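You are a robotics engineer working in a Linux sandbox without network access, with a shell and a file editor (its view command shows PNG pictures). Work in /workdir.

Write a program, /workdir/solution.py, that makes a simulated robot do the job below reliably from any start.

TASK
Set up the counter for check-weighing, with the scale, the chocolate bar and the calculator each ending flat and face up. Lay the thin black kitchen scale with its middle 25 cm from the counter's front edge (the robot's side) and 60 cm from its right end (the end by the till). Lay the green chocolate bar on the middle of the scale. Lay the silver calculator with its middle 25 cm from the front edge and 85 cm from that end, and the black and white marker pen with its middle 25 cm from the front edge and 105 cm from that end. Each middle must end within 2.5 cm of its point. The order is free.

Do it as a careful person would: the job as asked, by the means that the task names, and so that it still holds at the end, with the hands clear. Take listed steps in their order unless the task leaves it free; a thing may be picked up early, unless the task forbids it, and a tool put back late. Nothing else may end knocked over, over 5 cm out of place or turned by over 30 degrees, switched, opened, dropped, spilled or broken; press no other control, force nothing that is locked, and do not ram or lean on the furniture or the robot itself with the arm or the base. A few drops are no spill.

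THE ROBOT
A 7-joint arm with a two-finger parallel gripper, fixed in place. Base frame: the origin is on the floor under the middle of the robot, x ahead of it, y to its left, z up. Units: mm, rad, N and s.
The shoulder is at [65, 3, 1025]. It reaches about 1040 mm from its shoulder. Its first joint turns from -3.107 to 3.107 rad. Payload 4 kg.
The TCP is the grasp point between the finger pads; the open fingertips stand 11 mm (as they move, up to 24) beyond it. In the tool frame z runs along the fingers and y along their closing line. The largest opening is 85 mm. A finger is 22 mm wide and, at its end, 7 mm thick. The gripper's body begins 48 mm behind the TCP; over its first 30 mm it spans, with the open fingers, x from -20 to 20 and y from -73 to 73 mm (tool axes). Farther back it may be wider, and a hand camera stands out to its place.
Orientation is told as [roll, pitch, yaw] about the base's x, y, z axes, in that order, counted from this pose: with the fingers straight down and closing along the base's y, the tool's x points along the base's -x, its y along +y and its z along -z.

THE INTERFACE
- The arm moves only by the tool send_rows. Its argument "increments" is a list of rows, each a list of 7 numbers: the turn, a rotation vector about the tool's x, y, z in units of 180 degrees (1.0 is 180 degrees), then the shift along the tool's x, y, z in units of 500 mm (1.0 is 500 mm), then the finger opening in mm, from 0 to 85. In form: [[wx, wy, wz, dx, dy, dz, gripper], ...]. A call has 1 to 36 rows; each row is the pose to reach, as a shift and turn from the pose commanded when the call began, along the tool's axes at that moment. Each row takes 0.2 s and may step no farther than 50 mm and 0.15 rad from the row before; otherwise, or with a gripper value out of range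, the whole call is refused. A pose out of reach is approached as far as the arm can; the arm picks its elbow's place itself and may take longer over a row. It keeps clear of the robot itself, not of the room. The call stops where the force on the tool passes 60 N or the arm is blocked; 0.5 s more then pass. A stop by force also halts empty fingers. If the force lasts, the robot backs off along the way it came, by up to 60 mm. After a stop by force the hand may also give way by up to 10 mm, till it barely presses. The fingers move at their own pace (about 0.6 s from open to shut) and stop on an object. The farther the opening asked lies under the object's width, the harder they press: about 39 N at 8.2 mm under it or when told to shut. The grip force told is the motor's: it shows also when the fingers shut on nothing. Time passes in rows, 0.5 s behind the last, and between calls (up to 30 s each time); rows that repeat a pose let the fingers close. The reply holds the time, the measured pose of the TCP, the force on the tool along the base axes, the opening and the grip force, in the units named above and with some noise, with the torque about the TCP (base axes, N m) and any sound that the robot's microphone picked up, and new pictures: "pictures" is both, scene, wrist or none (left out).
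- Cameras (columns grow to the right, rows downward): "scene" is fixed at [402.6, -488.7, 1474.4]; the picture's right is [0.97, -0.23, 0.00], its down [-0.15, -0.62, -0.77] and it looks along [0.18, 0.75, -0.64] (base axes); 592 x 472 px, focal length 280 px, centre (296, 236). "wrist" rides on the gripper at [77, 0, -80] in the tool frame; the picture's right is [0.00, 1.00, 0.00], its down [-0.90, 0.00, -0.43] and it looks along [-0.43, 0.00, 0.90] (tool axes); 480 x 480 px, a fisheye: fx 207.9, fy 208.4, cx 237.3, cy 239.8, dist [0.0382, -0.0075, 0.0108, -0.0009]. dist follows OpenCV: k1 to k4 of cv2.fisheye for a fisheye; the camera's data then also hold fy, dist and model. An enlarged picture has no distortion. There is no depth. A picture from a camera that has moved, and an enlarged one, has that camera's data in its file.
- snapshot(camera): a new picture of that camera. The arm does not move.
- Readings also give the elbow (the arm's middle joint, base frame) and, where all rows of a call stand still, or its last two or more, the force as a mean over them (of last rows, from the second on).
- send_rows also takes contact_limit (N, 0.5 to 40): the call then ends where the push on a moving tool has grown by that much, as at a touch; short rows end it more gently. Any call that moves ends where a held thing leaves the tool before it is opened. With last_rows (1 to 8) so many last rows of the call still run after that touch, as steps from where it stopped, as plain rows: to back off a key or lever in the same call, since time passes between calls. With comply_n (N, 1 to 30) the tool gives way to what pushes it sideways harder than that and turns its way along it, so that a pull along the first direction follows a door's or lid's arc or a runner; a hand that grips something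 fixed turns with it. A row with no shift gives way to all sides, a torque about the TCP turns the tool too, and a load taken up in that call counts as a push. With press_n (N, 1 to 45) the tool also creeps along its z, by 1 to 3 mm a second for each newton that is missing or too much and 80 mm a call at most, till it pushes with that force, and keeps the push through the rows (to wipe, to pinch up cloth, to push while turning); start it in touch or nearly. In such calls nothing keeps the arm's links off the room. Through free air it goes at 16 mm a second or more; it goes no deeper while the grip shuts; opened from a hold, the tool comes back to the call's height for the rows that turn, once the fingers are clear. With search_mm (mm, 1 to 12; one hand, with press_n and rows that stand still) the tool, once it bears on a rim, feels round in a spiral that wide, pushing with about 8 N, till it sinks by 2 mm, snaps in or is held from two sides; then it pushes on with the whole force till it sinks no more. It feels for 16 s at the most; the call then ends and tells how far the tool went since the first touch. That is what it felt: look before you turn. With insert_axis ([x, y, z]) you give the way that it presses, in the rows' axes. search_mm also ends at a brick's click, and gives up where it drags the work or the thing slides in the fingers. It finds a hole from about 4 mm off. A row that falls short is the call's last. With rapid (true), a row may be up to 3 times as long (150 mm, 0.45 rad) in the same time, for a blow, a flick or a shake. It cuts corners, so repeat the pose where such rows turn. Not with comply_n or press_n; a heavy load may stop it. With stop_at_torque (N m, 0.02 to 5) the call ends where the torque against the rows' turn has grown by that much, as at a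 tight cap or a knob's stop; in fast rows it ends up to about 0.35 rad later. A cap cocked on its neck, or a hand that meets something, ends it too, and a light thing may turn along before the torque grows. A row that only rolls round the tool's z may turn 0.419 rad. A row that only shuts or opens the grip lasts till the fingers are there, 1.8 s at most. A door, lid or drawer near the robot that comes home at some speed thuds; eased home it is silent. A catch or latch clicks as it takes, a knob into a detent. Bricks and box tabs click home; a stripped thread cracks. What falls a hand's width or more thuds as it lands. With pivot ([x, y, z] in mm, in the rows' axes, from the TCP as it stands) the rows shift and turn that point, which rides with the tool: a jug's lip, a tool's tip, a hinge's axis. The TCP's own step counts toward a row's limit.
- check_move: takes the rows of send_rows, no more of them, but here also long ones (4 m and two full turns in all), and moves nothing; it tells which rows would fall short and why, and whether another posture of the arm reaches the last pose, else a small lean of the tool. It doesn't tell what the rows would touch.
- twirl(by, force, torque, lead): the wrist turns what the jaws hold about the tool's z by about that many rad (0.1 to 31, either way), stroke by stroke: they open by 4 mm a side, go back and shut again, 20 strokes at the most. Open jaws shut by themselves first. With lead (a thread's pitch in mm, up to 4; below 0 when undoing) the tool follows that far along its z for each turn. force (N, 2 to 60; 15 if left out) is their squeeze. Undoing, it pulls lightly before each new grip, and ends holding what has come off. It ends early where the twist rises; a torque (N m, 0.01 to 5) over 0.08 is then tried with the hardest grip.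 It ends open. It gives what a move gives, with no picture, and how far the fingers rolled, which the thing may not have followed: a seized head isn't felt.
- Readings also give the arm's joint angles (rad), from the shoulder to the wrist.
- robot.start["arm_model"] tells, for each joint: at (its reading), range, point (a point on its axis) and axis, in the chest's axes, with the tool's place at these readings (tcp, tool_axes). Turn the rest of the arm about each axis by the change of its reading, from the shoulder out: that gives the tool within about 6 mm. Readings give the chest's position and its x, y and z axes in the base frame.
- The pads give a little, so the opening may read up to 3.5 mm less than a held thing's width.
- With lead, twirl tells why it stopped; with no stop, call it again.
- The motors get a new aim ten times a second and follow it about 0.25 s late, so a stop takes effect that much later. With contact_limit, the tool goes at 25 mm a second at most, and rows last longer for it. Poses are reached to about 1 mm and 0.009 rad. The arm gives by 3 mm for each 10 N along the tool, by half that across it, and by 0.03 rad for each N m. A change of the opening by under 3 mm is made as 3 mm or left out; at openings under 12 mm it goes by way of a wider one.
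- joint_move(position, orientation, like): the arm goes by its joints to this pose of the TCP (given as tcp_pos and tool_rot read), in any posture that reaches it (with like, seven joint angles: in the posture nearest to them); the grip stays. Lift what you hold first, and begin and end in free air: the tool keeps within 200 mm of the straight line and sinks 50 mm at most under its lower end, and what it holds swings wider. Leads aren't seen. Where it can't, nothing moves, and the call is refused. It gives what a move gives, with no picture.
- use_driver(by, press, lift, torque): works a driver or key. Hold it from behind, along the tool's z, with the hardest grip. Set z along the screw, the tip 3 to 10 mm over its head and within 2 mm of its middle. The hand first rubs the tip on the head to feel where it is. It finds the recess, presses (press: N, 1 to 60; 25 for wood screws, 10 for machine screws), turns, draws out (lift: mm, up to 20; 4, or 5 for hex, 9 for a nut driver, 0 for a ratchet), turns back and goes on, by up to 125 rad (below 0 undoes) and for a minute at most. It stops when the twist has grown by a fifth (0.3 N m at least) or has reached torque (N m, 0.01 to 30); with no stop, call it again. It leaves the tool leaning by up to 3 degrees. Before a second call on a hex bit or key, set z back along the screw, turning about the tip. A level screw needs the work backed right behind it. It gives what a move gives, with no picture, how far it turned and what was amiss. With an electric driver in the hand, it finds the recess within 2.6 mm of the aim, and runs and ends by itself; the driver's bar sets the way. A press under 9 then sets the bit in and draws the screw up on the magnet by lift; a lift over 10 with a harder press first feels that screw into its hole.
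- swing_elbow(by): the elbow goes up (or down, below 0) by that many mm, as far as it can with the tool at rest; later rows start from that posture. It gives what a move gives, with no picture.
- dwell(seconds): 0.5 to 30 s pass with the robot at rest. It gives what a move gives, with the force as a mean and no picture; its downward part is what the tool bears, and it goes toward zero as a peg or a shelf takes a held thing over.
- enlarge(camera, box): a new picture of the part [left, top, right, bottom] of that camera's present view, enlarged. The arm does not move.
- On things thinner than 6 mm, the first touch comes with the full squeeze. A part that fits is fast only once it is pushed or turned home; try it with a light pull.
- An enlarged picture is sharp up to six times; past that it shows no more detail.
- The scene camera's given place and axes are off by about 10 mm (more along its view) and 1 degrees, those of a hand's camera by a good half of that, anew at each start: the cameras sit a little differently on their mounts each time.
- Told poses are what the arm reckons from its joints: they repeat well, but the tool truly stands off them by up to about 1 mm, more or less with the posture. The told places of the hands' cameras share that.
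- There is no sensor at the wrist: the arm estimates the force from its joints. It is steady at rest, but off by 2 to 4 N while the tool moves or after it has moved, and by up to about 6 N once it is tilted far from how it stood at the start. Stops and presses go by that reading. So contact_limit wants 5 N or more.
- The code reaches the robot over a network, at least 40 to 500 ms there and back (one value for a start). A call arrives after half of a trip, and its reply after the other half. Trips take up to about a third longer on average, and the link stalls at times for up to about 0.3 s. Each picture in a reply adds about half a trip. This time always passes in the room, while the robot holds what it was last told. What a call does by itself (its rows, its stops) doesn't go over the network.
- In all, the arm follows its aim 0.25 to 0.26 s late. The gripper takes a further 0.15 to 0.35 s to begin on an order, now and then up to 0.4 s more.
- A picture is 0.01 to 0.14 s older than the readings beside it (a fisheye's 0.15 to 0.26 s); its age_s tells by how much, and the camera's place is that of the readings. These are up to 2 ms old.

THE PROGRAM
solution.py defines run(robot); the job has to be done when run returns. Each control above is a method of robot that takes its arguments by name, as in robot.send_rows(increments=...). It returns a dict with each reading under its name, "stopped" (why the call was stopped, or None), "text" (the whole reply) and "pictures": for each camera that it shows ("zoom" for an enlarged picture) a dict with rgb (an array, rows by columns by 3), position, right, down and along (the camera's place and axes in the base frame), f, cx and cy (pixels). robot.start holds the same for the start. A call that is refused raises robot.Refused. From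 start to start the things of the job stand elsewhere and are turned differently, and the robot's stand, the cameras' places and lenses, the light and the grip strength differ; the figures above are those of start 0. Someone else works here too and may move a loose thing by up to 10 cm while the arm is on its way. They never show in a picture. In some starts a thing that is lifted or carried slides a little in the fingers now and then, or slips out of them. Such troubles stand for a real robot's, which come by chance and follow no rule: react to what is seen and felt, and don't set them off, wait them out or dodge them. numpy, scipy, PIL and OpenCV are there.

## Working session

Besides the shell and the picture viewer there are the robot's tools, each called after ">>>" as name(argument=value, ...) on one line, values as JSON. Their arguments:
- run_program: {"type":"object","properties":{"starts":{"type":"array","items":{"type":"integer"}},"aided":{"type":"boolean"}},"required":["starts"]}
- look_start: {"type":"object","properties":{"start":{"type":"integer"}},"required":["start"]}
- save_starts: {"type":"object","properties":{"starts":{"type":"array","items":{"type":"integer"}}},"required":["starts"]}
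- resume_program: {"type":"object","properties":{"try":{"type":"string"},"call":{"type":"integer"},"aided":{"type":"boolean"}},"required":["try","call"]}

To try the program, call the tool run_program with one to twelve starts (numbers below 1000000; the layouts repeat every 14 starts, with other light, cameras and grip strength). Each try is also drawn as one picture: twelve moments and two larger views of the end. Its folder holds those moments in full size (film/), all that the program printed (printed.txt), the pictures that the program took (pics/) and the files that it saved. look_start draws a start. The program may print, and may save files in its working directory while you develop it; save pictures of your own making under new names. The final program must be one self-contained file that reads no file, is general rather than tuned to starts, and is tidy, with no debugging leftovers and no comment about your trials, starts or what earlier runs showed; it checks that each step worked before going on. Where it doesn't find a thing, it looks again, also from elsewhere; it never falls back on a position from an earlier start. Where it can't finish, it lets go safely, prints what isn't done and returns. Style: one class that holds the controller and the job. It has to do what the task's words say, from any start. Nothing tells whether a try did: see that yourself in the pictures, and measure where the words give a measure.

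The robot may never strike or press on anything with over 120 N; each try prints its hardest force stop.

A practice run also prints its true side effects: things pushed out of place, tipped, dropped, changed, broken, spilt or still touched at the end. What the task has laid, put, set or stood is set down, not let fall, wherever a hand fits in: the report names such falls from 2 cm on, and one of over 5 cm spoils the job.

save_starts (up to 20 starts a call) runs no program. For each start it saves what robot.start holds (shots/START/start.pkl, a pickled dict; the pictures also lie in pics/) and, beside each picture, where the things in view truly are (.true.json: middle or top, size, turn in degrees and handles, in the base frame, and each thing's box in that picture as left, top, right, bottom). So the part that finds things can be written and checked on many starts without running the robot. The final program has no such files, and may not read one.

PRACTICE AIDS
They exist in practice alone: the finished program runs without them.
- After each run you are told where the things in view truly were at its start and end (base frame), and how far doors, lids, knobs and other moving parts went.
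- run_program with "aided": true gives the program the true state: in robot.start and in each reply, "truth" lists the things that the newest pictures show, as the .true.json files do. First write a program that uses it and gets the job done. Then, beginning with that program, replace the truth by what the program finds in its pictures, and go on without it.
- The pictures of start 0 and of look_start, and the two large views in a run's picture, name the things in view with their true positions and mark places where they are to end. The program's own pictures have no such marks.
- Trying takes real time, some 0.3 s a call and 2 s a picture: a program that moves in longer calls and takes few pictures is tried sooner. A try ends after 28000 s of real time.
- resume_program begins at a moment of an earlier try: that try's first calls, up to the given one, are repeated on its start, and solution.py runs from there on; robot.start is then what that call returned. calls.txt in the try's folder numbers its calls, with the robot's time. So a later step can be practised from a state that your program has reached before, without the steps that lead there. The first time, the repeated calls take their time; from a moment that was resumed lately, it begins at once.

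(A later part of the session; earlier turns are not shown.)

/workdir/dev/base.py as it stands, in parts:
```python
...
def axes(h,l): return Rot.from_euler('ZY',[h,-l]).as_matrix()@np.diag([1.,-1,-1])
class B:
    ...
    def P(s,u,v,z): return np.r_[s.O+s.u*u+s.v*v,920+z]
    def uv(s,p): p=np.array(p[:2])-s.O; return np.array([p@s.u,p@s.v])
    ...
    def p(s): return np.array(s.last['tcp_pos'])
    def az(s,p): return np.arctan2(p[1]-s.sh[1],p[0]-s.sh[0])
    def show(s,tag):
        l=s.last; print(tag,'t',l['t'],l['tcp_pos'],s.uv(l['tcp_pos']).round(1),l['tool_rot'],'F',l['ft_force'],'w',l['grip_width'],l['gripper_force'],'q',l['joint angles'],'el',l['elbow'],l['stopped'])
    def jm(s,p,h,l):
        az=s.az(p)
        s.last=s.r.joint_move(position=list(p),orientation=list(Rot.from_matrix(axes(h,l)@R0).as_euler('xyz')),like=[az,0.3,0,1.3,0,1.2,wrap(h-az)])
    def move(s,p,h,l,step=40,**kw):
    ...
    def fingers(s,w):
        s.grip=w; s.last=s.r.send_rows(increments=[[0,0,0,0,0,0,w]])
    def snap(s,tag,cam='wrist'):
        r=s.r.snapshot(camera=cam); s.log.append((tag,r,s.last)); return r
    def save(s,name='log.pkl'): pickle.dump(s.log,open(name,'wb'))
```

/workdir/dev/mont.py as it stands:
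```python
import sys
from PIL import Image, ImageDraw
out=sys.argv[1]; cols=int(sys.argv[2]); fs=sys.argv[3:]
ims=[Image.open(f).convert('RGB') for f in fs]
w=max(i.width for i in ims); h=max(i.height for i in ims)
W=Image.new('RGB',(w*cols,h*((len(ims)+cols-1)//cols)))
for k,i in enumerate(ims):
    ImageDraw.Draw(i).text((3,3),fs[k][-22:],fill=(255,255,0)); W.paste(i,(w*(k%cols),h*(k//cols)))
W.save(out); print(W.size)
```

```bash
cd /workdir; cut -c1-230 runs/004_start0/printed.txt | head -42; P=runs/004_start0/pics; ls $P/*.png | tr '\n' ' '
```

```text
    kitchen scale [564.1 334.9] 0.0 0 [920.0, 938.0]
look kitchen scale t 11.1 [629.8, 323.3, 1049.9] [563.  284.1] [-0.003, 0.452, -2.36] F [0.6, -0.2, 0.3] w 85.1 0.2 q [0.469, 0.541, 0.045, 1.213, -0.213, 0.97, 0.429] el [256.1, 93.1, 1385.0] None
    kitchen scale [564.1 334.9] 0.0 0 [920.0, 938.0]
down t 16.8 [758.5, 452.5, 939.1] [563.4 466.5] [0.002, 0.595, -2.356] F [0.7, -0.2, 2.0] w 85.1 0.0 q [0.529, 1.0, 0.028, 0.752, -0.232, 0.822, 0.374] el [368.9, 173.9, 1252.0] None
pushed t 21.1 [702.9, 399.3, 953.5] [565.1 389.5] [0.005, 0.641, -2.355] F [0.5, -0.9, 0.4] w 85.1 0.0 q [0.454, 0.764, -0.058, 1.223, -0.26, 0.553, 0.483] el [324.2, 123.1, 1329.0] stopped in row 19: the force on the tool changed
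look kitchen scale t 25.6 [570.2, 265.6, 1049.4] [564.4 201.2] [0.004, 0.45, -2.356] F [0.0, 0.0, 0.8] w 85.1 0.2 q [0.365, 0.36, -0.033, 1.504, -0.201, 0.867, 0.489] el [200.0, 48.0, 1419.1] None
    kitchen scale [563.4 264.9] 0.0 0 [920.0, 938.0]
down t 33.3 [690.9, 234.0, 935.7] [456.7 264.2] [0.005, 0.002, 2.359] F [-0.7, -0.5, -0.4] w 85.1 0.0 q [0.436, 1.026, 0.335, 0.55, -0.279, 1.593, -1.047] el [390.1, 147.1, 1241.1] None
pushed t 35.9 [659.5, 265.4, 936.5] [501.1 264.2] [-0.002, 0.002, 2.356] F [4.2, -4.0, 2.2] w 85.1 0.3 q [0.531, 0.953, 0.368, 0.714, -0.297, 1.508, -1.077] el [360.1, 168.9, 1267.0] None
look kitchen scale t 41.3 [544.1, 289.4, 1051.2] [599.6 199.5] [-0.002, 0.445, -2.354] F [1.7, -0.7, 0.9] w 85.1 0.0 q [0.45, 0.33, -0.012, 1.541, -0.18, 0.857, 0.415] el [184.8, 54.0, 1422.9] None
    kitchen scale [597.3 264.9] 0.0 0 [920.0, 938.0]
    calculator [858.9 126.3] 0.0 0 [920.0, 940.0]
look calculator t 44.4 [273.2, 385.4, 1048.9] [859.1  75.9] [0.007, 0.448, -2.354] F [1.6, -0.2, 0.4] w 85.1 0.0 q [0.997, 0.059, -0.199, 1.894, 0.269, 0.792, -0.557] el [78.1, 16.8, 1445.1] None
    calculator [858.9 126.3] 0.0 0 [920.0, 940.0]
down t 49.5 [242.8, 354.6, 943.0] [858.8  32.6] [0.002, 0.0, -2.356] F [-0.3, 1.8, 3.6] w 60.1 0.1 q [0.981, 0.333, -0.147, 1.815, 0.058, 0.997, -0.365] el [141.0, 111.0, 1423.0] None
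pushed t 55.4 [338.0, 449.9, 942.8] [858.9 167.3] [0.0, 0.002, -2.356] F [-0.9, -0.6, 0.7] w 60.4 0.0 q [0.946, 0.606, -0.12, 1.358, 0.075, 1.182, -0.29] el [203.7, 190.8, 1371.1] None
look calculator t 60.1 [360.9, 473.3, 1049.1] [859.2 200. ] [0.0, 0.449, -2.353] F [1.3, -0.5, 0.4] w 85.1 0.0 q [1.0, 0.321, -0.094, 1.562, 0.209, 0.838, -0.401] el [136.0, 109.1, 1423.9] None
    calculator [860.4 250.8] 0.0 0 [920.0, 940.0]
down t 66.9 [345.7, 560.6, 935.1] [931.7 251. ] [0.007, 0.0, 2.351] F [0.8, 0.6, 0.5] w 85.1 0.1 q [1.162, 0.869, 0.173, 0.871, -0.134, 1.417, -1.82] el [192.9, 293.0, 1296.1] None
pushed t 69.3 [373.7, 531.5, 935.1] [891.3 250.2] [0.0, -0.005, 2.358] F [0.8, 0.4, 1.2] w 85.1 0.1 q [1.103, 0.826, 0.169, 0.958, -0.131, 1.365, -1.745] el [205.0, 274.1, 1309.2] None
look calculator t 74.8 [360.1, 474.4, 1050.9] [860.6 200.2] [0.003, 0.454, -2.36] F [-0.2, 1.6, -0.1] w 85.1 0.0 q [1.007, 0.319, -0.094, 1.562, 0.225, 0.84, -0.424] el [135.1, 108.3, 1424.2] None
    calculator [830.7 250.8] 0.0 0 [920.0, 940.0]
    marker pen [1100.1  145.4] 0.0 0 [920.0, 938.0]
look marker pen t 77.7 [115.9, 569.7, 1051.9] [1100.6   95. ] [-0.005, 0.449, -2.361] F [0.8, -1.0, -0.6] w 85.1 0.0 q [1.592, 0.424, -0.087, 1.4, 0.433, 1.061, -1.049] el [62.0, 172.0, 1409.0] None
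    marker pen [1100.1  145.4] 0.0 0 [920.0, 938.0]
down t 84.8 [153.2, 605.5, 957.7] [1099.6  146.6] [-0.003, 0.002, -0.782] F [-0.4, 0.2, 2.7] w 50.5 0.1 q [1.22, 0.855, -0.503, 0.913, 0.372, 1.449, 0.745] el [174.1, 293.8, 1302.9] stopped in row 8: the force on the tool changed 
shut t 86.2 [152.1, 604.9, 958.0] [1099.9  145.4] [0.002, -0.005, -0.782] F [-0.5, 0.9, 2.9] w 13.9 0.0 q [1.225, 0.852, -0.499, 0.916, 0.375, 1.449, 0.74] el [172.0, 294.0, 1303.9] None
up t 86.9 [153.3, 604.7, 957.1] [1098.9  146.1] [-0.003, 0.004, -0.783] F [0.0, -0.2, 3.3] w 13.9 0.1 q [1.218, 0.852, -0.504, 0.92, 0.37, 1.445, 0.744] el [175.1, 293.0, 1303.9] None
over t 88.7 [260.3, 643.5, 956.3] [1050.7  249.2] [-0.002, -0.002, -0.789] F [0.5, 0.4, -0.2] w 14.5 0.2 q [1.182, 1.065, -0.461, 0.442, 0.401, 1.677, 0.979] el [205.1, 337.1, 1231.0] None
set t 90.7 [262.1, 642.7, 944.5] [1048.9  250. ] [0.007, 0.0, -0.791] F [0.4, 0.6, 1.2] w 14.5 0.1 q [1.164, 1.051, -0.461, 0.518, 0.401, 1.613, 0.963] el [208.9, 331.9, 1237.0] None
open t 92.0 [262.0, 642.7, 944.5] [1048.9  249.9] [0.007, 0.0, -0.791] F [0.4, 0.6, 1.1] w 50.5 0.0 q [1.164, 1.051, -0.461, 0.518, 0.401, 1.613, 0.963] el [208.9, 331.9, 1237.0] None
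look marker pen t 97.9 [226.5, 608.4, 1050.4] [1049.8  200.5] [0.004, 0.45, -2.349] F [0.2, 1.7, 0.9] w 85.1 0.1 q [1.396, 0.524, -0.058, 1.241, 0.349, 1.037, -0.777] el [102.1, 206.1, 1388.8] None
    marker pen [1059.1  115.7] -11.0 36 [916.0, 943.0]
    chocolate bar [361.8  71.9] 0.0 0 [920.0, 933.0]
look chocolate bar t 103.9 [587.2, -2.8, 1049.7] [362.6  23.4] [-0.002, 0.45, -2.358] F [1.2, 0.2, 0.6] w 85.1 0.0 q [-0.01, 0.349, 0.305, 1.532, -0.559, 1.112, 1.281] el [204.9, -7.1, 1420.1] None
    chocolate bar [361.8  71.9] 0.0 0 [920.0, 933.0]
down t 111.5 [622.8, 31.4, 936.8] [361.6  72.8] [0.0, -0.007, 2.358] F [0.2, 1.2, 0.7] w 85.1 0.1 q [0.389, 0.747, 0.67, 1.234, -0.456, 1.312, -0.52] el [330.0, 103.0, 1331.1] None
shut t 112.7 [622.3, 31.3, 936.8] [361.8  72.3] [0.002, -0.007, 2.356] F [0.2, 1.2, 0.7] w 75.6 12.0 q [0.389, 0.747, 0.672, 1.234, -0.456, 1.314, -0.52] el [330.0, 103.0, 1331.1] None
up t 114.1 [621.0, 30.7, 965.4] [362.3  71. ] [-0.004, 0.0, 2.356] F [0.3, -0.4, -1.6] w 75.6 11.4 q [0.391, 0.716, 0.679, 1.196, -0.436, 1.368, -0.536] el [320.9, 100.1, 1340.1] None
over t 117.4 [591.4, 334.7, 964.4] [598.2 265. ] [0.0, 0.003, 2.358] F [-0.6, 0.0, -0.1] w 75.6 11.8 q [0.799, 0.888, 0.667, 0.838, -0.497, 1.538, -1.105] el [293.9, 230.9, 1287.0] None
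set t 119.4 [592.6, 333.7, 954.4] [596.7 265.2] [0.0, 0.003, 2.358] F [-1.2, 0.8, 4.5] w 75.6 11.6 q [0.799, 0.894, 0.663, 0.86, -0.499, 1.511, -1.096] el [295.1, 232.0, 1284.8] None
open t 121.0 [592.5, 333.7, 954.3] [596.7 265.1] [0.002, 0.003, 2.358] F [-0.6, 1.0, 0.7] w 85.1 0.0 q [0.799, 0.895, 0.663, 0.859, -0.497, 1.513, -1.098] el [295.1, 232.0, 1284.8] None
runs/004_start0/pics/000_scene.png runs/004_start0/pics/000_wrist.png runs/004_start0/pics/005_wrist.png runs/004_start0/pics/009_wrist.png runs/004_start0/pics/013_wrist.png runs/004_start0/pics/017_wrist.png runs/004_start0/pics/021_wrist.png runs/004_start0/pics/025_wrist.png runs/004_start0/pics/030_wrist.png runs/004_start0/pics/033_wrist.png runs/004_start0/pics/037_wrist.png runs/004_start0/pics/041_wrist.png runs/004_start0/pics/046_wrist.png runs/004_start0/pics/050_wrist.png runs/004_start0/pics/054_wrist.png runs/004_start0/pics/059_wrist.png runs/004_start0/pics/062_wrist.png runs/004_start0/pics/066_wrist.png runs/004_start0/pics/071_wrist.png runs/004_start0/pics/080_wrist.png runs/004_start0/pics/084_wrist.png runs/004_start0/pics/087_wrist.png runs/004_start0/pics/092_wrist.png runs/004_start0/pics/100_wrist.png runs/004_start0/pics/101_zoom.png runs/004_start0/pics/103_wrist.png runs/004_start0/pics/104_zoom.png runs/004_start0/pics/105_zoom.png 
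```

```bash
cd /workdir; P=runs/004_start0/pics; python3 dev/mont.py pics/a.png 4 $P/{009,013,021,033,050,062,066,071,080,087,092,100}_wrist.png;  python3 dev/mont.py pics/b.png 3 $P/*zoom.png; grep pushed runs/004_start0/printed.txt | head -1
```

```text
(1920, 1440)
(1440, 480)
pushed t 21.1 [702.9, 399.3, 953.5] [565.1 389.5] [0.005, 0.641, -2.355] F [0.5, -0.9, 0.4] w 85.1 0.0 q [0.454, 0.764, -0.058, 1.223, -0.26, 0.553, 0.483] el [324.2, 123.1, 1329.0] stopped in row 19: the force on the tool changed by as much as was asked; the commanded pose now lies on the row's line, as far along as the tool got
```

View /workdir/pics/a.png

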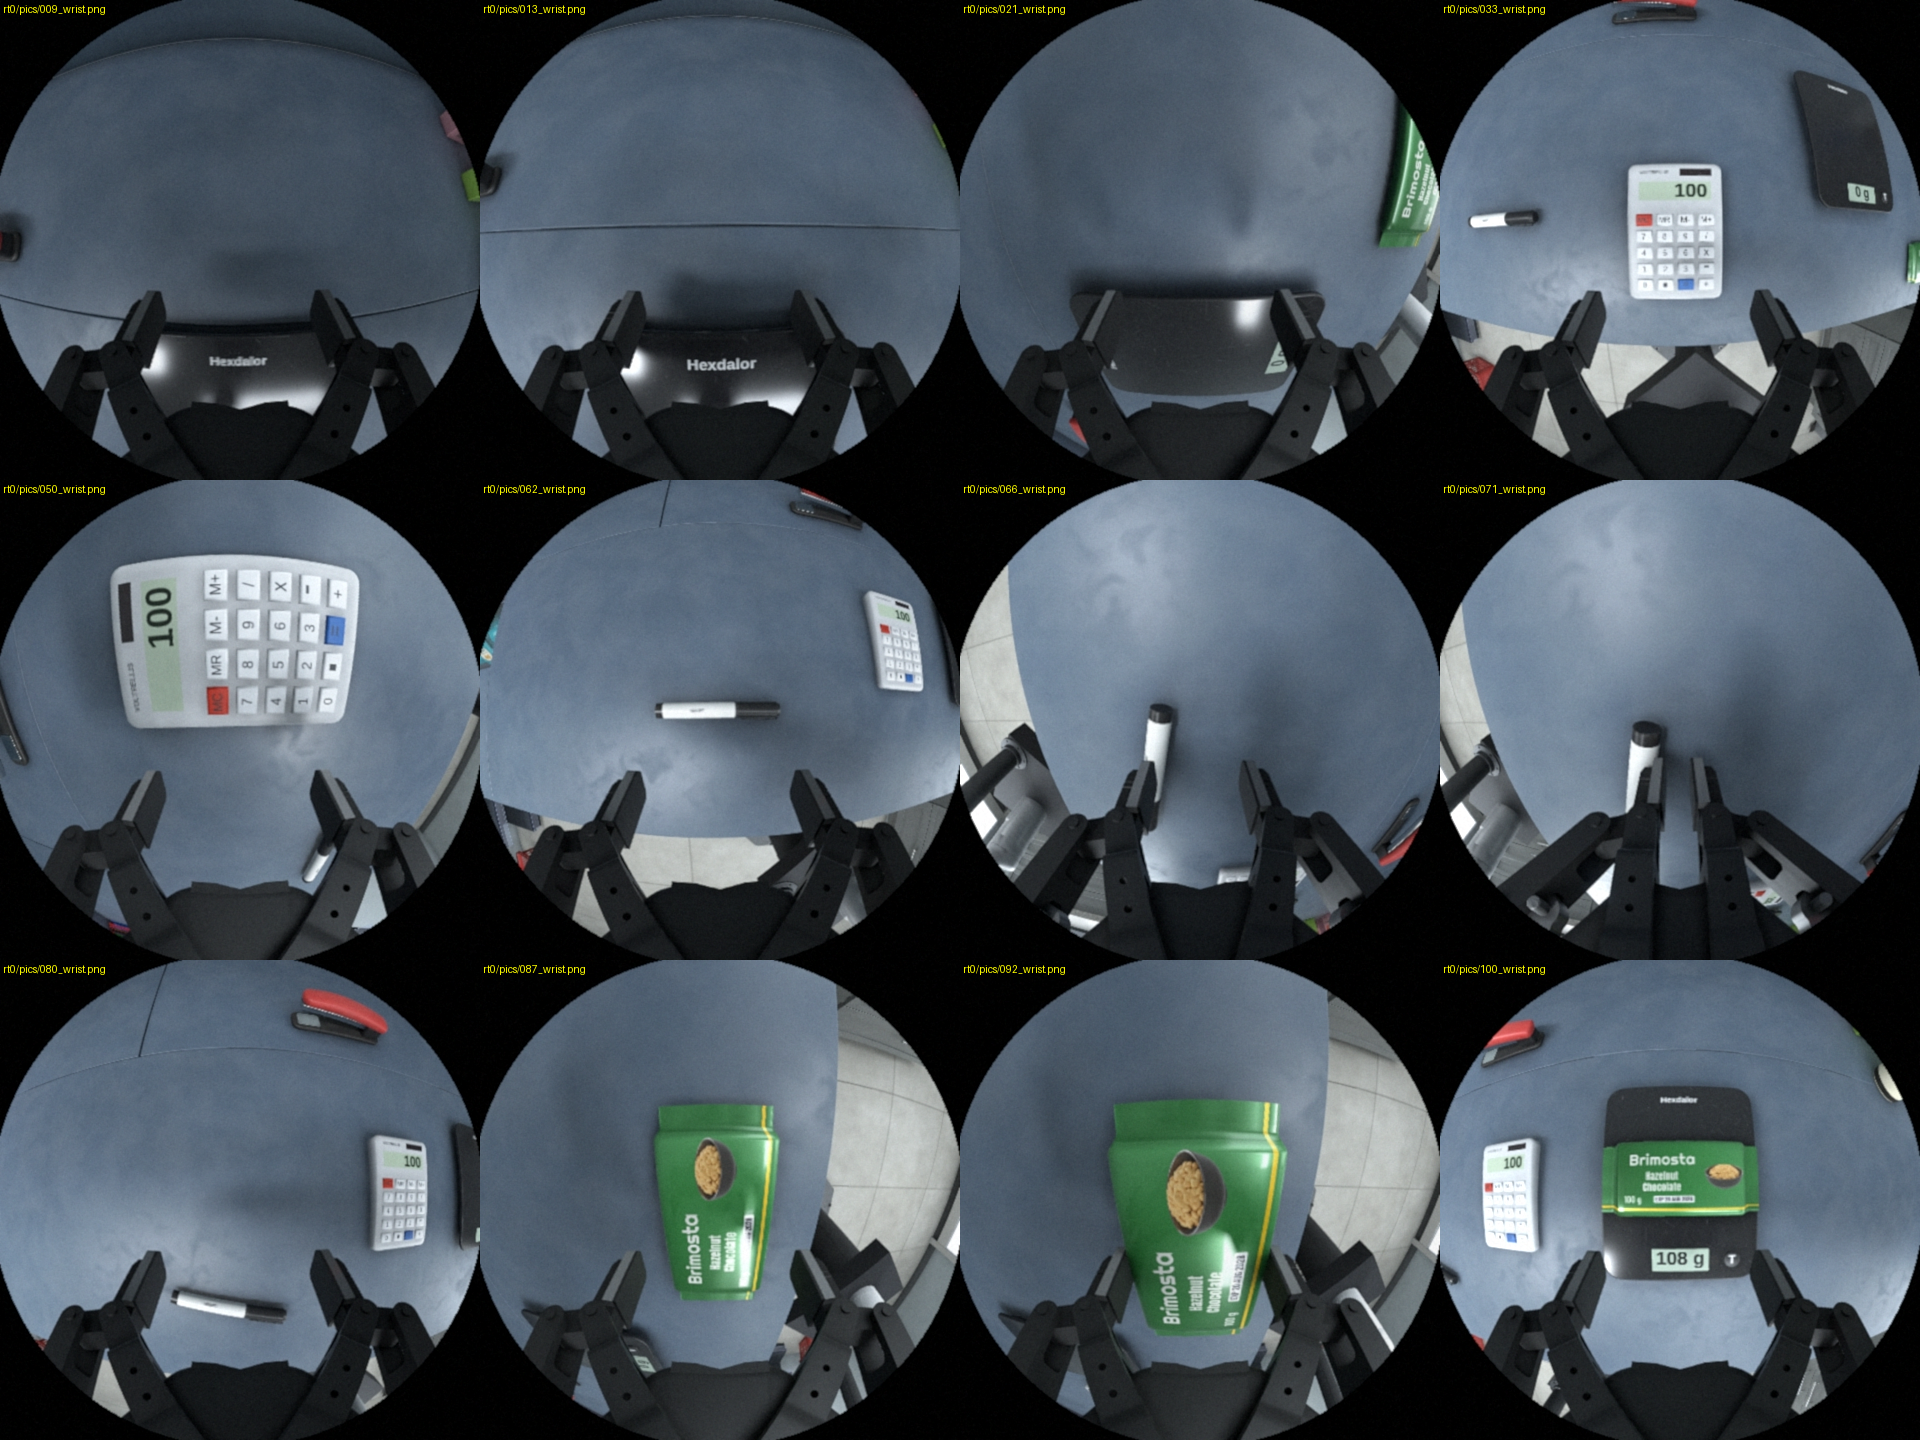

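View /workdir/pics/b.png

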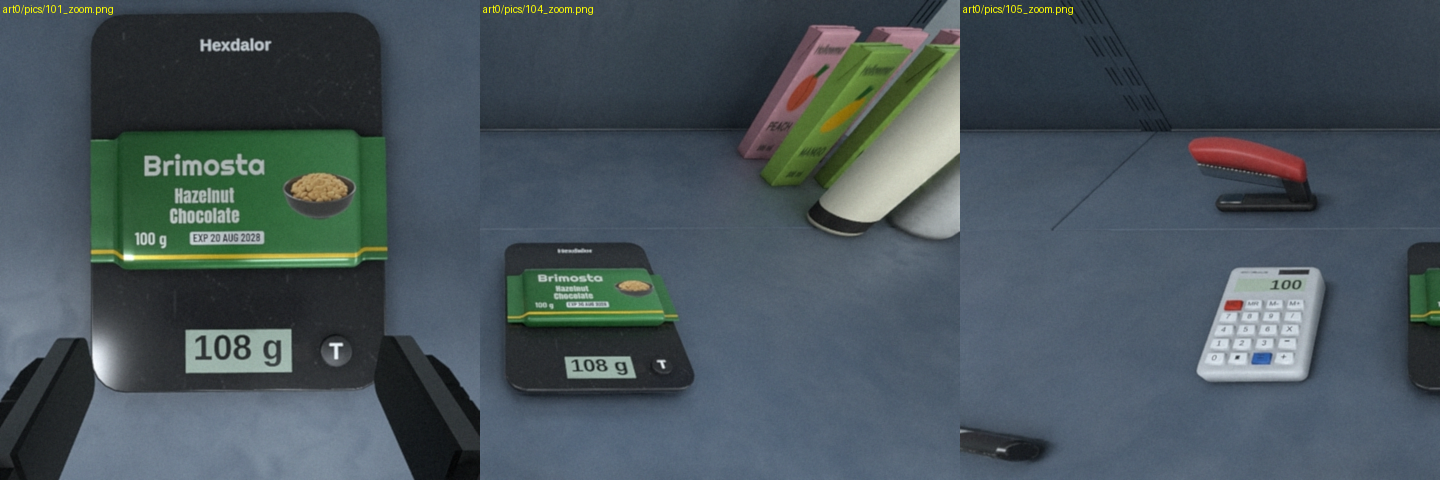

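```bash
cd /workdir; cat > dev/p3.py <<'E'
def ext(w): return 24.5-13.2*((w-12)/73)**2
def run(robot):
    s=B(robot)
    def hl():
        R=s.R(); return np.arctan2(R[0,1],-R[1,1]),np.arctan2(R[2,0],-R[2,2])
    def upd():
        r=s.r.snapshot(camera='scene')
        for t in r['truth']: s.T[t['name']]=t
    def st(n):
        upd(); t=s.T[n]; print('   ',n,s.uv(t['centre']).round(1),t['yaw']-np.degrees(s.a),t['tilt'],t['foot_top_z']); return s.uv(t['centre'])
    def push(n,d,dist,half,w,h,l,hh,parts,c0=4):
        c=s.T[n]['centre'][:2]; d=d[0]*s.u+d[1]*s.v; A=axes(h,l)
        pts=np.array([[x,0,ext(w)-z] for x in np.linspace(-11,11,12) for z in np.linspace(0,38,39)])@A.T
        z=c0-pts[:,2].min(); low=pts[pts[:,2]+z<hh]; off=(low[:,:2]@d).max()
        p0=c-d*(half+off+10); p1=c-d*(half+off-dist)
        s.move(np.r_[p0,920+z+40],h,l); s.fingers(w)
        s.move(np.r_[p0,920+z],h,l,step=5,contact_limit=8); s.show(f'down lean {l}')
        for t in np.arange(1,parts+1)/parts:
            r=s.move(np.r_[p0+t*(p1-p0),920+z],h,l,step=4,contact_limit=25); F=np.array(r['ft_force'])
            print('  ',s.uv(r['tcp_pos']).round(1),round(r['tcp_pos'][2]-920-z,1),np.round(hl()[1],3),'F',(-F[:2]@d).round(1),F[2],r['stopped'])
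            if r['stopped']: break
        s.move(np.r_[s.p()[:2]-d*8,s.p()[2]+3],h,l,step=10)
        s.move(np.r_[s.p()[:2],990],h,l)
    s.jm(s.P(700,50,280),s.hv,0.45)
    n='kitchen scale'; u,v=st(n)
    for l,parts in((0.47,8),(0.47,1),(0.6,8),(0.35,1)):
        push(n,(0,-1),80,110,85,s.hv,l,18,parts); u,v=st(n)
        push(n,(0,1),(317 if l!=0.6 else 280)-v,110,85,s.hv,0.,18,2); u,v=st(n)
E
cat dev/base.py dev/p3.py > solution.py
```

```text
(no output)
```

>>> run_program(starts=[10], aided=true)

```text
start 10: the program ran to its end; ended at 150 s after 74 calls; force stops 0; side effects: none; picture: runs/005_start10/film.png
truly, at the start (base frame, mm): kitchen scale middle [655.0, 417.0, 929.0], turned -45.0 degrees; packing counter top [611.0, 577.0, 920.0], turned -45.0 degrees; chocolate bar middle [836.0, 138.0, 926.0], turned -45.0 degrees; calculator middle [398.0, 387.0, 930.0], turned -45.0 degrees; marker pen middle [148.0, 586.0, 929.0], turned -45.0 degrees; stationery drawer middle [394.0, 373.0, 828.0], slid to 0.0 (shut 0.0, open 250.0); spares drawer middle [72.0, 694.0, 828.0], slid to 0.0 (shut 0.0, open 250.0)
truly, at the end (base frame, mm): kitchen scale middle [641.0, 430.0, 929.0], turned -45.0 degrees; chocolate bar middle [836.0, 138.0, 926.0], turned -45.0 degrees; calculator middle [398.0, 387.0, 930.0], turned -45.0 degrees; marker pen middle [148.0, 586.0, 929.0], turned -45.0 degrees; kitchen scale tare button middle [619.0, 330.0, 939.0], slid to -0.0 (shut 0.0, open 2.0); stationery drawer middle [394.0, 373.0, 828.0], slid to 0.0 (shut 0.0, open 250.0); cleaning drawer middle [716.0, 51.0, 828.0], slid to 0.0 (shut 0.0, open 250.0)
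truly, parts that move: stationery drawer slides from 0 (shut) to 250 (open) mm: 0 at the start, 0 to 0 on the way, 0 at the end; spares drawer slides from 0 (shut) to 250 (open) mm: 0 at the start, 0 to 0 on the way, 0 at the end; stapler arm turns from 0 (shut) to 9 (open) degrees: -0 at the start, -0 to -0 on the way, -0 at the end; cleaning drawer slides from 0 (shut) to 250 (open) mm: 0 at the start, 0 to 0 on the way, 0 at the end; kitchen scale tare button slides from 0 (shut) to 2 (open) mm: -0 at the start, -0 to -0 on the way, -0 at the end
.8] [0.003, -0.004, -2.353] F [-0.7, -0.8, 0.9] w 85.3 0.2 q [0.836, 0.613, 0.506, 1.429, -0.302, 1.18, 0.497] el [228.8, 178.0, 1367.0] None
   [610.2 149.7] -0.0 -0.0 F 3.6 1.4 None
   [609.1 195.6] 0.2 0.002 F 4.9 2.4 None
    kitchen scale [609.3 316.6] 0.0 0 [920.0, 938.0]
down lean 0.47 t 55.9 [741.1, 502.3, 944.7] [610.2 439.2] [0.002, 0.466, -2.363] F [-2.0, -1.1, 3.2] w 85.3 0.2 q [0.62, 1.283, 0.857, 0.019, -0.93, 1.386, 0.169] el [393.9, 229.0, 1140.1] None
   [609.1 363.7] 13.4 0.495 F 8.8 14.1 None
    kitchen scale [618.5 255. ] -7.0 0 [920.0, 938.0]
down lean 0.0 t 70.3 [513.2, 285.0, 934.5] [617.7 124.4] [0.002, 0.002, -2.353] F [-0.9, -1.3, 1.4] w 85.3 0.0 q [1.052, 0.754, 0.935, 1.374, -0.606, 1.309, 0.691] el [210.9, 250.0, 1327.9] None
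   [618.7 158.7] 1.1 0.002 F 5.2 3.4 None
   [619.2 196.3] 0.3 -0.003 F 4.8 2.0 None
    kitchen scale [624.9 316.6] 0.0 0 [920.0, 938.0]
down lean 0.6 t 85.7 [737.2, 519.2, 939.4] [624.9 448.4] [0.003, 0.6, -2.36] F [-0.9, -0.5, 2.8] w 85.3 0.1 q [0.822, 1.114, 0.78, 0.639, -0.941, 0.995, 0.473] el [324.0, 272.8, 1207.2] None
   [624.8 438.2] 2.2 0.602 F 3.2 2.7 None
   [625.6 427.3] 5.8 0.609 F 5.6 9.0 None
   [625.6 417.5] 7.8 0.615 F 10.5 13.7 None
   [625.3 406.6] 9.2 0.614 F 17.0 22.3 None
   [624.9 394.6] 8.8 0.609 F 19.1 28.8 None
   [624. 382.] -4.1 0.592 F -2.1 6.3 stopped in row 4: the force on the tool changed by as much as was asked; the commanded pose now lies on the row's line, as far along as the tool got
    kitchen scale [626.3 248.7] -2.0 0 [920.0, 938.0]
down lean 0.0 t 106.0 [502.5, 285.4, 936.0] [625.5 117.1] [-0.002, -0.007, -2.36] F [-0.6, -0.2, 1.4] w 85.3 0.1 q [1.061, 0.731, 0.911, 1.395, -0.578, 1.3, 0.66] el [206.0, 245.0, 1335.0] None
   [626.8 138. ] 0.2 0.002 F 5.1 3.0 None
   [626.8 158.4] 0.3 -0.002 F 7.3 2.4 None
    kitchen scale [629.1 279.8] 0.0 0 [920.0, 938.0]
down lean 0.35 t 122.0 [706.5, 495.0, 938.4] [629.5 409.5] [0.006, 0.358, -2.354] F [-0.2, -1.1, 2.4] w 85.3 0.0 q [0.654, 1.271, 1.15, 0.024, -1.192, 1.506, 0.148] el [385.9, 238.0, 1144.3] None
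   [629.6 325. ] 6.0 0.36 F 4.9 6.9 None
    kitchen scale [629.8 205.5] 0.0 0 [920.0, 938.0]
down lean 0.0 t 137.7 [470.0, 257.9, 935.4] [629.1  74.7] [0.0, 0.0, -2.358] F [-1.0, -1.0, 1.0] w 85.3 0.1 q [1.264, 0.82, 1.319, 1.573, -0.805, 1.388, 0.918] el [164.0, 294.8, 1306.9] None
   [629.6 134.1] 0.8 -0.002 F 5.9 3.8 None
   [630.5 196.2] 0.1 0.0 F 5.7 2.8 None
    kitchen scale [629.8 317.3] 0.0 0 [920.0, 938.0]
```

```bash
cd /workdir; cut -c1-200 runs/005*/printed.txt | head -40
```

```text
    kitchen scale [610.8 318. ] 0.0 0 [920.0, 938.0]
down lean 0.47 t 15.5 [741.8, 506.3, 951.2] [612.5 442.5] [0.007, 0.482, -2.351] F [-1.6, -0.3, 3.1] w 85.3 0.2 q [0.614, 1.279, 0.466, 0.019, -0.545, 1.37, 0.18] el [393.0, 228.0, 1142.9] None
   [611.2 438.4] 2.9 0.475 F 3.2 4.5 None
   [610.8 428.6] 5.2 0.474 F 5.7 7.5 None
   [611.4 418. ] 6.6 0.485 F 10.3 13.0 None
   [611.9 407.4] 6.0 0.484 F 11.7 17.1 None
   [611.5 393. ] 1.6 0.462 F 12.8 18.8 None
   [610.4 381.5] -2.8 0.459 F 12.4 17.1 None
   [609.3 369.2] -3.7 0.468 F 10.3 12.9 None
   [609.5 358.8] -2.8 0.466 F 8.1 10.1 None
    kitchen scale [610.  235.2] 0.0 0 [920.0, 938.0]
down lean 0.0 t 38.4 [504.1, 265.0, 935.6] [610.  103.8] [0.003, -0.004, -2.353] F [-0.7, -0.8, 0.9] w 85.3 0.2 q [0.836, 0.613, 0.506, 1.429, -0.302, 1.18, 0.497] el [228.8, 178.0, 1367.0] None
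   [610.2 149.7] -0.0 -0.0 F 3.6 1.4 None
   [609.1 195.6] 0.2 0.002 F 4.9 2.4 None
    kitchen scale [609.3 316.6] 0.0 0 [920.0, 938.0]
down lean 0.47 t 55.9 [741.1, 502.3, 944.7] [610.2 439.2] [0.002, 0.466, -2.363] F [-2.0, -1.1, 3.2] w 85.3 0.2 q [0.62, 1.283, 0.857, 0.019, -0.93, 1.386, 0.169] el [393.9, 229.0, 1140.1] None
   [609.1 363.7] 13.4 0.495 F 8.8 14.1 None
    kitchen scale [618.5 255. ] -7.0 0 [920.0, 938.0]
down lean 0.0 t 70.3 [513.2, 285.0, 934.5] [617.7 124.4] [0.002, 0.002, -2.353] F [-0.9, -1.3, 1.4] w 85.3 0.0 q [1.052, 0.754, 0.935, 1.374, -0.606, 1.309, 0.691] el [210.9, 250.0, 1327.9] None
   [618.7 158.7] 1.1 0.002 F 5.2 3.4 None
   [619.2 196.3] 0.3 -0.003 F 4.8 2.0 None
    kitchen scale [624.9 316.6] 0.0 0 [920.0, 938.0]
down lean 0.6 t 85.7 [737.2, 519.2, 939.4] [624.9 448.4] [0.003, 0.6, -2.36] F [-0.9, -0.5, 2.8] w 85.3 0.1 q [0.822, 1.114, 0.78, 0.639, -0.941, 0.995, 0.473] el [324.0, 272.8, 1207.2] None
   [624.8 438.2] 2.2 0.602 F 3.2 2.7 None
   [625.6 427.3] 5.8 0.609 F 5.6 9.0 None
   [625.6 417.5] 7.8 0.615 F 10.5 13.7 None
   [625.3 406.6] 9.2 0.614 F 17.0 22.3 None
   [624.9 394.6] 8.8 0.609 F 19.1 28.8 None
   [624. 382.] -4.1 0.592 F -2.1 6.3 stopped in row 4: the force on the tool changed by as much as was asked; the commanded pose now lies on the row's line, as far along as the tool got
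    kitchen scale [626.3 248.7] -2.0 0 [920.0, 938.0]
down lean 0.0 t 106.0 [502.5, 285.4, 936.0] [625.5 117.1] [-0.002, -0.007, -2.36] F [-0.6, -0.2, 1.4] w 85.3 0.1 q [1.061, 0.731, 0.911, 1.395, -0.578, 1.3, 0.66] el [206.0, 245.0, 1335.0] None
   [626.8 138. ] 0.2 0.002 F 5.1 3.0 None
   [626.8 158.4] 0.3 -0.002 F 7.3 2.4 None
    kitchen scale [629.1 279.8] 0.0 0 [920.0, 938.0]
down lean 0.35 t 122.0 [706.5, 495.0, 938.4] [629.5 409.5] [0.006, 0.358, -2.354] F [-0.2, -1.1, 2.4] w 85.3 0.0 q [0.654, 1.271, 1.15, 0.024, -1.192, 1.506, 0.148] el [385.9, 238.0, 1144.3] None
   [629.6 325. ] 6.0 0.36 F 4.9 6.9 None
    kitchen scale [629.8 205.5] 0.0 0 [920.0, 938.0]
down lean 0.0 t 137.7 [470.0, 257.9, 935.4] [629.1  74.7] [0.0, 0.0, -2.358] F [-1.0, -1.0, 1.0] w 85.3 0.1 q [1.264, 0.82, 1.319, 1.573, -0.805, 1.388, 0.918] el [164.0, 294.8, 1306.9] None
   [629.6 134.1] 0.8 -0.002 F 5.9 3.8 None
   [630.5 196.2] 0.1 0.0 F 5.7 2.8 None
```

```bash
cd /workdir; cat > dev/p4.py <<'E'
def ext(w): return 24.5-13.2*((w-12)/73)**2
def run(robot):
    s=B(robot)
    def hl():
        R=s.R(); return np.arctan2(R[0,1],-R[1,1]),np.arctan2(R[2,0],-R[2,2])
    def upd():
        r=s.r.snapshot(camera='scene')
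        for t in r['truth']: s.T[t['name']]=t
    def st(n):
        upd(); t=s.T[n]; print('   ',n,s.uv(t['centre']).round(1),t['yaw']-np.degrees(s.a),t['tilt'],t['foot_top_z']); return s.uv(t['centre'])
    def pose(c,d,w,h,hh,c0,lmin=0):
        for l in np.arange(lmin,1.2,0.01):
            A=axes(h,l)
            pts=np.array([[x,0,ext(w)-z] for x in np.linspace(-11,11,12) for z in np.linspace(0,38,77)])@A.T
            z=c0-pts[:,2].min(); low=pts[pts[:,2]+z<hh]; off=(low[:,:2]@d).max()
            p=np.r_[c-d*off,920+z]
            if np.linalg.norm(p-309.5*A[:,2]-s.sh)<724: return p,l
    def push(n,d,dist,half,w,h,hh,c0=4,side=0):
        d=d[0]*s.u+d[1]*s.v; c=s.T[n]['centre'][:2]-d*half+side*s.u
        path=[pose(c+d*t,d,w,h,hh,c0) for t in np.linspace(-10,dist,min(36,int(dist/4)+3))]
        p0,l=path[0]
        ph,lh=pose(c-d*10,d,w,h,hh+35,c0+35)
        s.move(np.r_[ph[:2],ph[2]+20],h,lh+.05); s.fingers(w); s.move(ph,h,lh)
        s.move(p0,h,l,step=5,contact_limit=8); s.show(f'down lean {l:.2f}..{path[-1][1]:.2f}')
        R=s.R(); q=s.p()
        rows=[[*(Rot.from_matrix(R.T@axes(h,l)).as_rotvec()/np.pi),*(R.T@(p-q)/500),w] for p,l in path]
        r=s.last=s.r.send_rows(increments=[[float(x) for x in r] for r in rows],contact_limit=30); F=np.array(r['ft_force'])
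        print('  ',s.uv(r['tcp_pos']).round(1),(s.p()-path[-1][0]).round(1),np.round(hl()[1],3),'F',(-F[:2]@d).round(1),F[2],r['stopped'])
        s.move(np.r_[s.p()[:2]-d*5,s.p()[2]+3],h,hl()[1],step=10)
        s.move(np.r_[s.p()[:2],990],h,hl()[1]+.1)
    s.jm(s.P(700,50,280),s.hv,0.45)
    n='kitchen scale'; u,v=st(n)
    push(n,(0,-1),v-250,110,85,s.hv,18); u,v=st(n)
    push(n,(0,1),345-v,110,85,s.hv,18); u,v=st(n)
    push(n,(0,-1),v-250,110,85,s.hv,18,2.5); u,v=st(n)
    push(n,(0,1),415-v,110,85,s.hv,18); u,v=st(n)
    for k in range(5):
        if v<260: break
        push(n,(0,-1),min(v-250,50),110,85,s.hv,18,3); u,v=st(n)
    n='chocolate bar'; u,v=st(n)
    push(n,(0,-1),100,38,85,s.hv,12,3); u,v=st(n)
E
cat dev/base.py dev/p4.py > solution.py
```

```text
(no output)
```

>>> run_program(starts=[10], aided=true)

```text
start 10: the program ran to its end; ended at 157 s after 75 calls; force stops 0; side effects: none; picture: runs/006_start10/film.png
truly, at the start (base frame, mm): kitchen scale middle [655.0, 417.0, 929.0], turned -45.0 degrees; packing counter top [611.0, 577.0, 920.0], turned -45.0 degrees; chocolate bar middle [836.0, 138.0, 926.0], turned -45.0 degrees; calculator middle [398.0, 387.0, 930.0], turned -45.0 degrees; marker pen middle [148.0, 586.0, 929.0], turned -45.0 degrees; stationery drawer middle [394.0, 373.0, 828.0], slid to 0.0 (shut 0.0, open 250.0); spares drawer middle [72.0, 694.0, 828.0], slid to 0.0 (shut 0.0, open 250.0)
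truly, at the end (base frame, mm): kitchen scale middle [605.0, 375.0, 929.0], turned -45.0 degrees; packing counter top [611.0, 577.0, 920.0], turned -45.0 degrees; chocolate bar middle [764.0, 70.0, 926.0], turned -45.0 degrees; calculator middle [398.0, 387.0, 930.0], turned -45.0 degrees; marker pen middle [148.0, 586.0, 929.0], turned -45.0 degrees; cleaning drawer middle [716.0, 51.0, 828.0], slid to 0.0 (shut 0.0, open 250.0); vacuum flask middle [1046.0, 227.0, 1046.0], turned -25.0 degrees; kitchen scale tare button middle [584.0, 275.0, 939.0], slid to -0.0 (shut 0.0, open 2.0); flask cup middle [1046.0, 227.0, 1152.0], turned -25.0 degrees; mug middle [1124.0, 121.0, 967.0], turned -75.0 degrees; drink carton middle [1176.0, 264.0, 972.0], turned -51.0 degrees; drink carton middle [1227.0, 196.0, 972.0], turned -53.0 degrees
truly, parts that move: stationery drawer slides from 0 (shut) to 250 (open) mm: 0 at the start, 0 to 0 on the way, 0 at the end; spares drawer slides from 0 (shut) to 250 (open) mm: 0 at the start, 0 to 0 on the way, 0 at the end; stapler arm turns from 0 (shut) to 9 (open) degrees: -0 at the start, -0 to -0 on the way, -0 at the end; cleaning drawer slides from 0 (shut) to 250 (open) mm: 0 at the start, 0 to 0 on the way, 0 at the end; kitchen scale tare button slides from 0 (shut) to 2 (open) mm: -0 at the start, -0 to -0 on the way, -0 at the end
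.4 [515.1, 278.7, 935.1] [611.9 121.3] [0.003, -0.002, -2.358] F [0.2, -0.1, 0.9] w 85.3 0.0 q [0.628, 0.62, 0.138, 1.356, -0.082, 1.173, 0.298] el [261.0, 139.8, 1366.9] None
   [612.1 223. ] [-0.6 -0.7  0.4] -0.002 F 4.5 1.1 None
    kitchen scale [611.5 344.1] 0.0 0 [920.0, 938.0]
down lean 0.63..0.29 t 49.8 [767.1, 530.1, 935.8] [611.5 477.2] [0.003, 0.63, -2.36] F [-0.3, 0.3, 4.1] w 85.3 0.1 q [0.621, 1.178, 0.087, 0.391, -0.216, 0.956, 0.236] el [379.1, 222.1, 1184.9] None
   [611.7 374.4] [1.6 2.  5.2] 0.297 F 4.8 7.4 None
    kitchen scale [612.2 252.9] 0.0 0 [920.0, 938.0]
down lean 0.00..0.05 t 66.7 [514.7, 280.0, 935.1] [613.1 121.9] [-0.004, -0.002, -2.361] F [-0.9, -0.3, 1.3] w 85.3 0.1 q [0.628, 0.621, 0.141, 1.353, -0.093, 1.176, 0.302] el [262.0, 140.1, 1366.2] None
   [612.7 293.3] [-0.5  0.2  0.9] 0.052 F 3.7 1.6 None
    kitchen scale [613.6 414.1] 0.0 0 [920.0, 938.0]
down lean 0.91..0.66 t 86.2 [818.5, 584.0, 936.3] [613.2 551.7] [0.005, 0.906, -2.349] F [-1.4, -1.1, 3.7] w 85.3 0.1 q [0.611, 1.278, 0.002, 0.356, -0.241, 0.625, 0.307] el [393.0, 227.1, 1145.8] None
   [614.7 490.1] [ 1.2  2.8 10.7] 0.676 F 6.2 10.7 None
    kitchen scale [615.  374.5] 0.0 0 [920.0, 938.0]
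down lean 0.74..0.53 t 101.2 [786.8, 554.3, 938.0] [614.6 508.3] [0.002, 0.737, -2.355] F [-0.3, -0.4, 4.7] w 85.3 0.1 q [0.627, 1.213, 0.093, 0.372, -0.26, 0.84, 0.26] el [383.0, 227.1, 1172.1] None
   [615.4 450.2] [ 2.   2.6 10.2] 0.551 F 6.1 10.2 None
    kitchen scale [615.7 332.8] 0.0 0 [920.0, 938.0]
down lean 0.59..0.39 t 116.8 [756.2, 525.3, 935.6] [615.8 466.1] [0.003, 0.59, -2.355] F [0.4, -2.2, 3.3] w 85.3 0.0 q [0.63, 1.169, 0.105, 0.386, -0.222, 1.011, 0.232] el [376.9, 224.0, 1188.1] None
   [616.  406.4] [0.9 1.3 7.2] 0.405 F 3.7 6.0 None
    kitchen scale [615.  286.9] 0.0 0 [920.0, 938.0]
down lean 0.44..0.29 t 130.5 [724.4, 491.6, 938.0] [614.4 419.8] [-0.003, 0.436, -2.355] F [-0.6, -0.5, 2.0] w 85.3 0.0 q [0.621, 1.148, 0.108, 0.354, -0.194, 1.216, 0.216] el [375.0, 219.0, 1197.1] None
   [615.8 374. ] [1.1 2.2 4.9] 0.304 F 6.2 7.3 None
    kitchen scale [616.4 252.9] 0.0 0 [920.0, 938.0]
    chocolate bar [285.5 248.7] 0.0 0 [920.0, 933.0]
down lean 0.57..0.23 t 146.2 [876.1, 178.3, 938.5] [285.6 305.5] [-0.004, 0.575, -2.36] F [-0.9, -1.6, 2.5] w 85.3 0.0 q [0.077, 1.161, -0.035, 0.393, -0.358, 1.157, 0.771] el [445.0, 24.0, 1193.0] None
   [285.2 196.9] [ 0.2 -0.2  0.7] 0.232 F -0.6 0.6 None
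    chocolate bar [288.3 149.7] 0.0 0 [920.0, 933.0]
```

```bash
cd /workdir; cat > dev/p5.py <<'E'
def run(robot):
    s=B(robot); s.log.append(('start',robot.start,robot.start))
    foot=s.uv(s.sh)[0]
    def upd(r):
        for t in r['truth']: s.T[t['name']]=t
    def view(tag,p,h,l):
        t0=s.last['t']
        while np.linalg.norm(p-309.5*axes(h,l)[:,2]-s.sh)>715 and l<1.1: l+=0.05
        if np.linalg.norm(p-309.5*axes(h,l)[:,2]-s.sh)>715: print('skip',tag); return
        s.move(np.r_[s.p()[:2],max(s.p()[2],p[2],1010)],*hl()) if s.p()[2]<1005 else None
        s.move(p,h,l); upd(s.snap(tag)); l=s.last
        print(tag,round(l['t']-t0,1),(s.p()-p).round(1),l['joint angles'],l['elbow'][2],l['stopped'])
    def hl():
        R=s.R(); return np.arctan2(R[0,1],-R[1,1]),np.arctan2(R[2,0],-R[2,2])
    p=s.P(foot+330,60,270); s.jm(p,s.az(p),0.45); upd(s.snap('survey0')); s.show('jm')
    for k,du in ((1,-30),(2,-400)):
        p=s.P(foot+du,60,270); view(f'survey{k}',p,s.az(p),0.45)
    c=s.P(foot+60,150,130)
    for k,(dh,l) in enumerate(((-1.4,0.3),(0,0.7),(1.4,0.3))):
        h=s.az(c)+dh; e=np.array([np.cos(h),np.sin(h),0])
        view(f'cal{k}',c-e*(20 if l<0.5 else 70),h,l)
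    for n in ('marker pen','calculator','kitchen scale','chocolate bar'):
        c=s.P(*s.uv(s.T[n]['centre']),140); h=s.az(c); e=np.array([np.cos(h),np.sin(h),0])
        view('look '+n,c-e*70,h,0.45)
        c=s.P(*s.uv(s.T[n]['centre']),55)
        if n=='marker pen': s.fingers(50); view('hover '+n,c,s.hv+np.pi/2,0); s.fingers(85)
        if n=='chocolate bar': view('hover '+n,c,s.hv-np.pi/2,0)
        if n=='calculator': s.fingers(60); view('hover '+n,c-np.r_[s.v,0]*94,s.hv,0); s.fingers(85)
        if n=='kitchen scale':
            if s.uv(c)[1]>250: view('hover '+n,c+np.r_[s.v,0]*130,s.hv,0.3)
            else: view('hover '+n,c+np.r_[s.u,0]*106,s.hv+np.pi/2*(1 if foot>750 else -1),0)
    s.save()
E
cat dev/base.py dev/p5.py > solution.py
```

```text
(no output)
```

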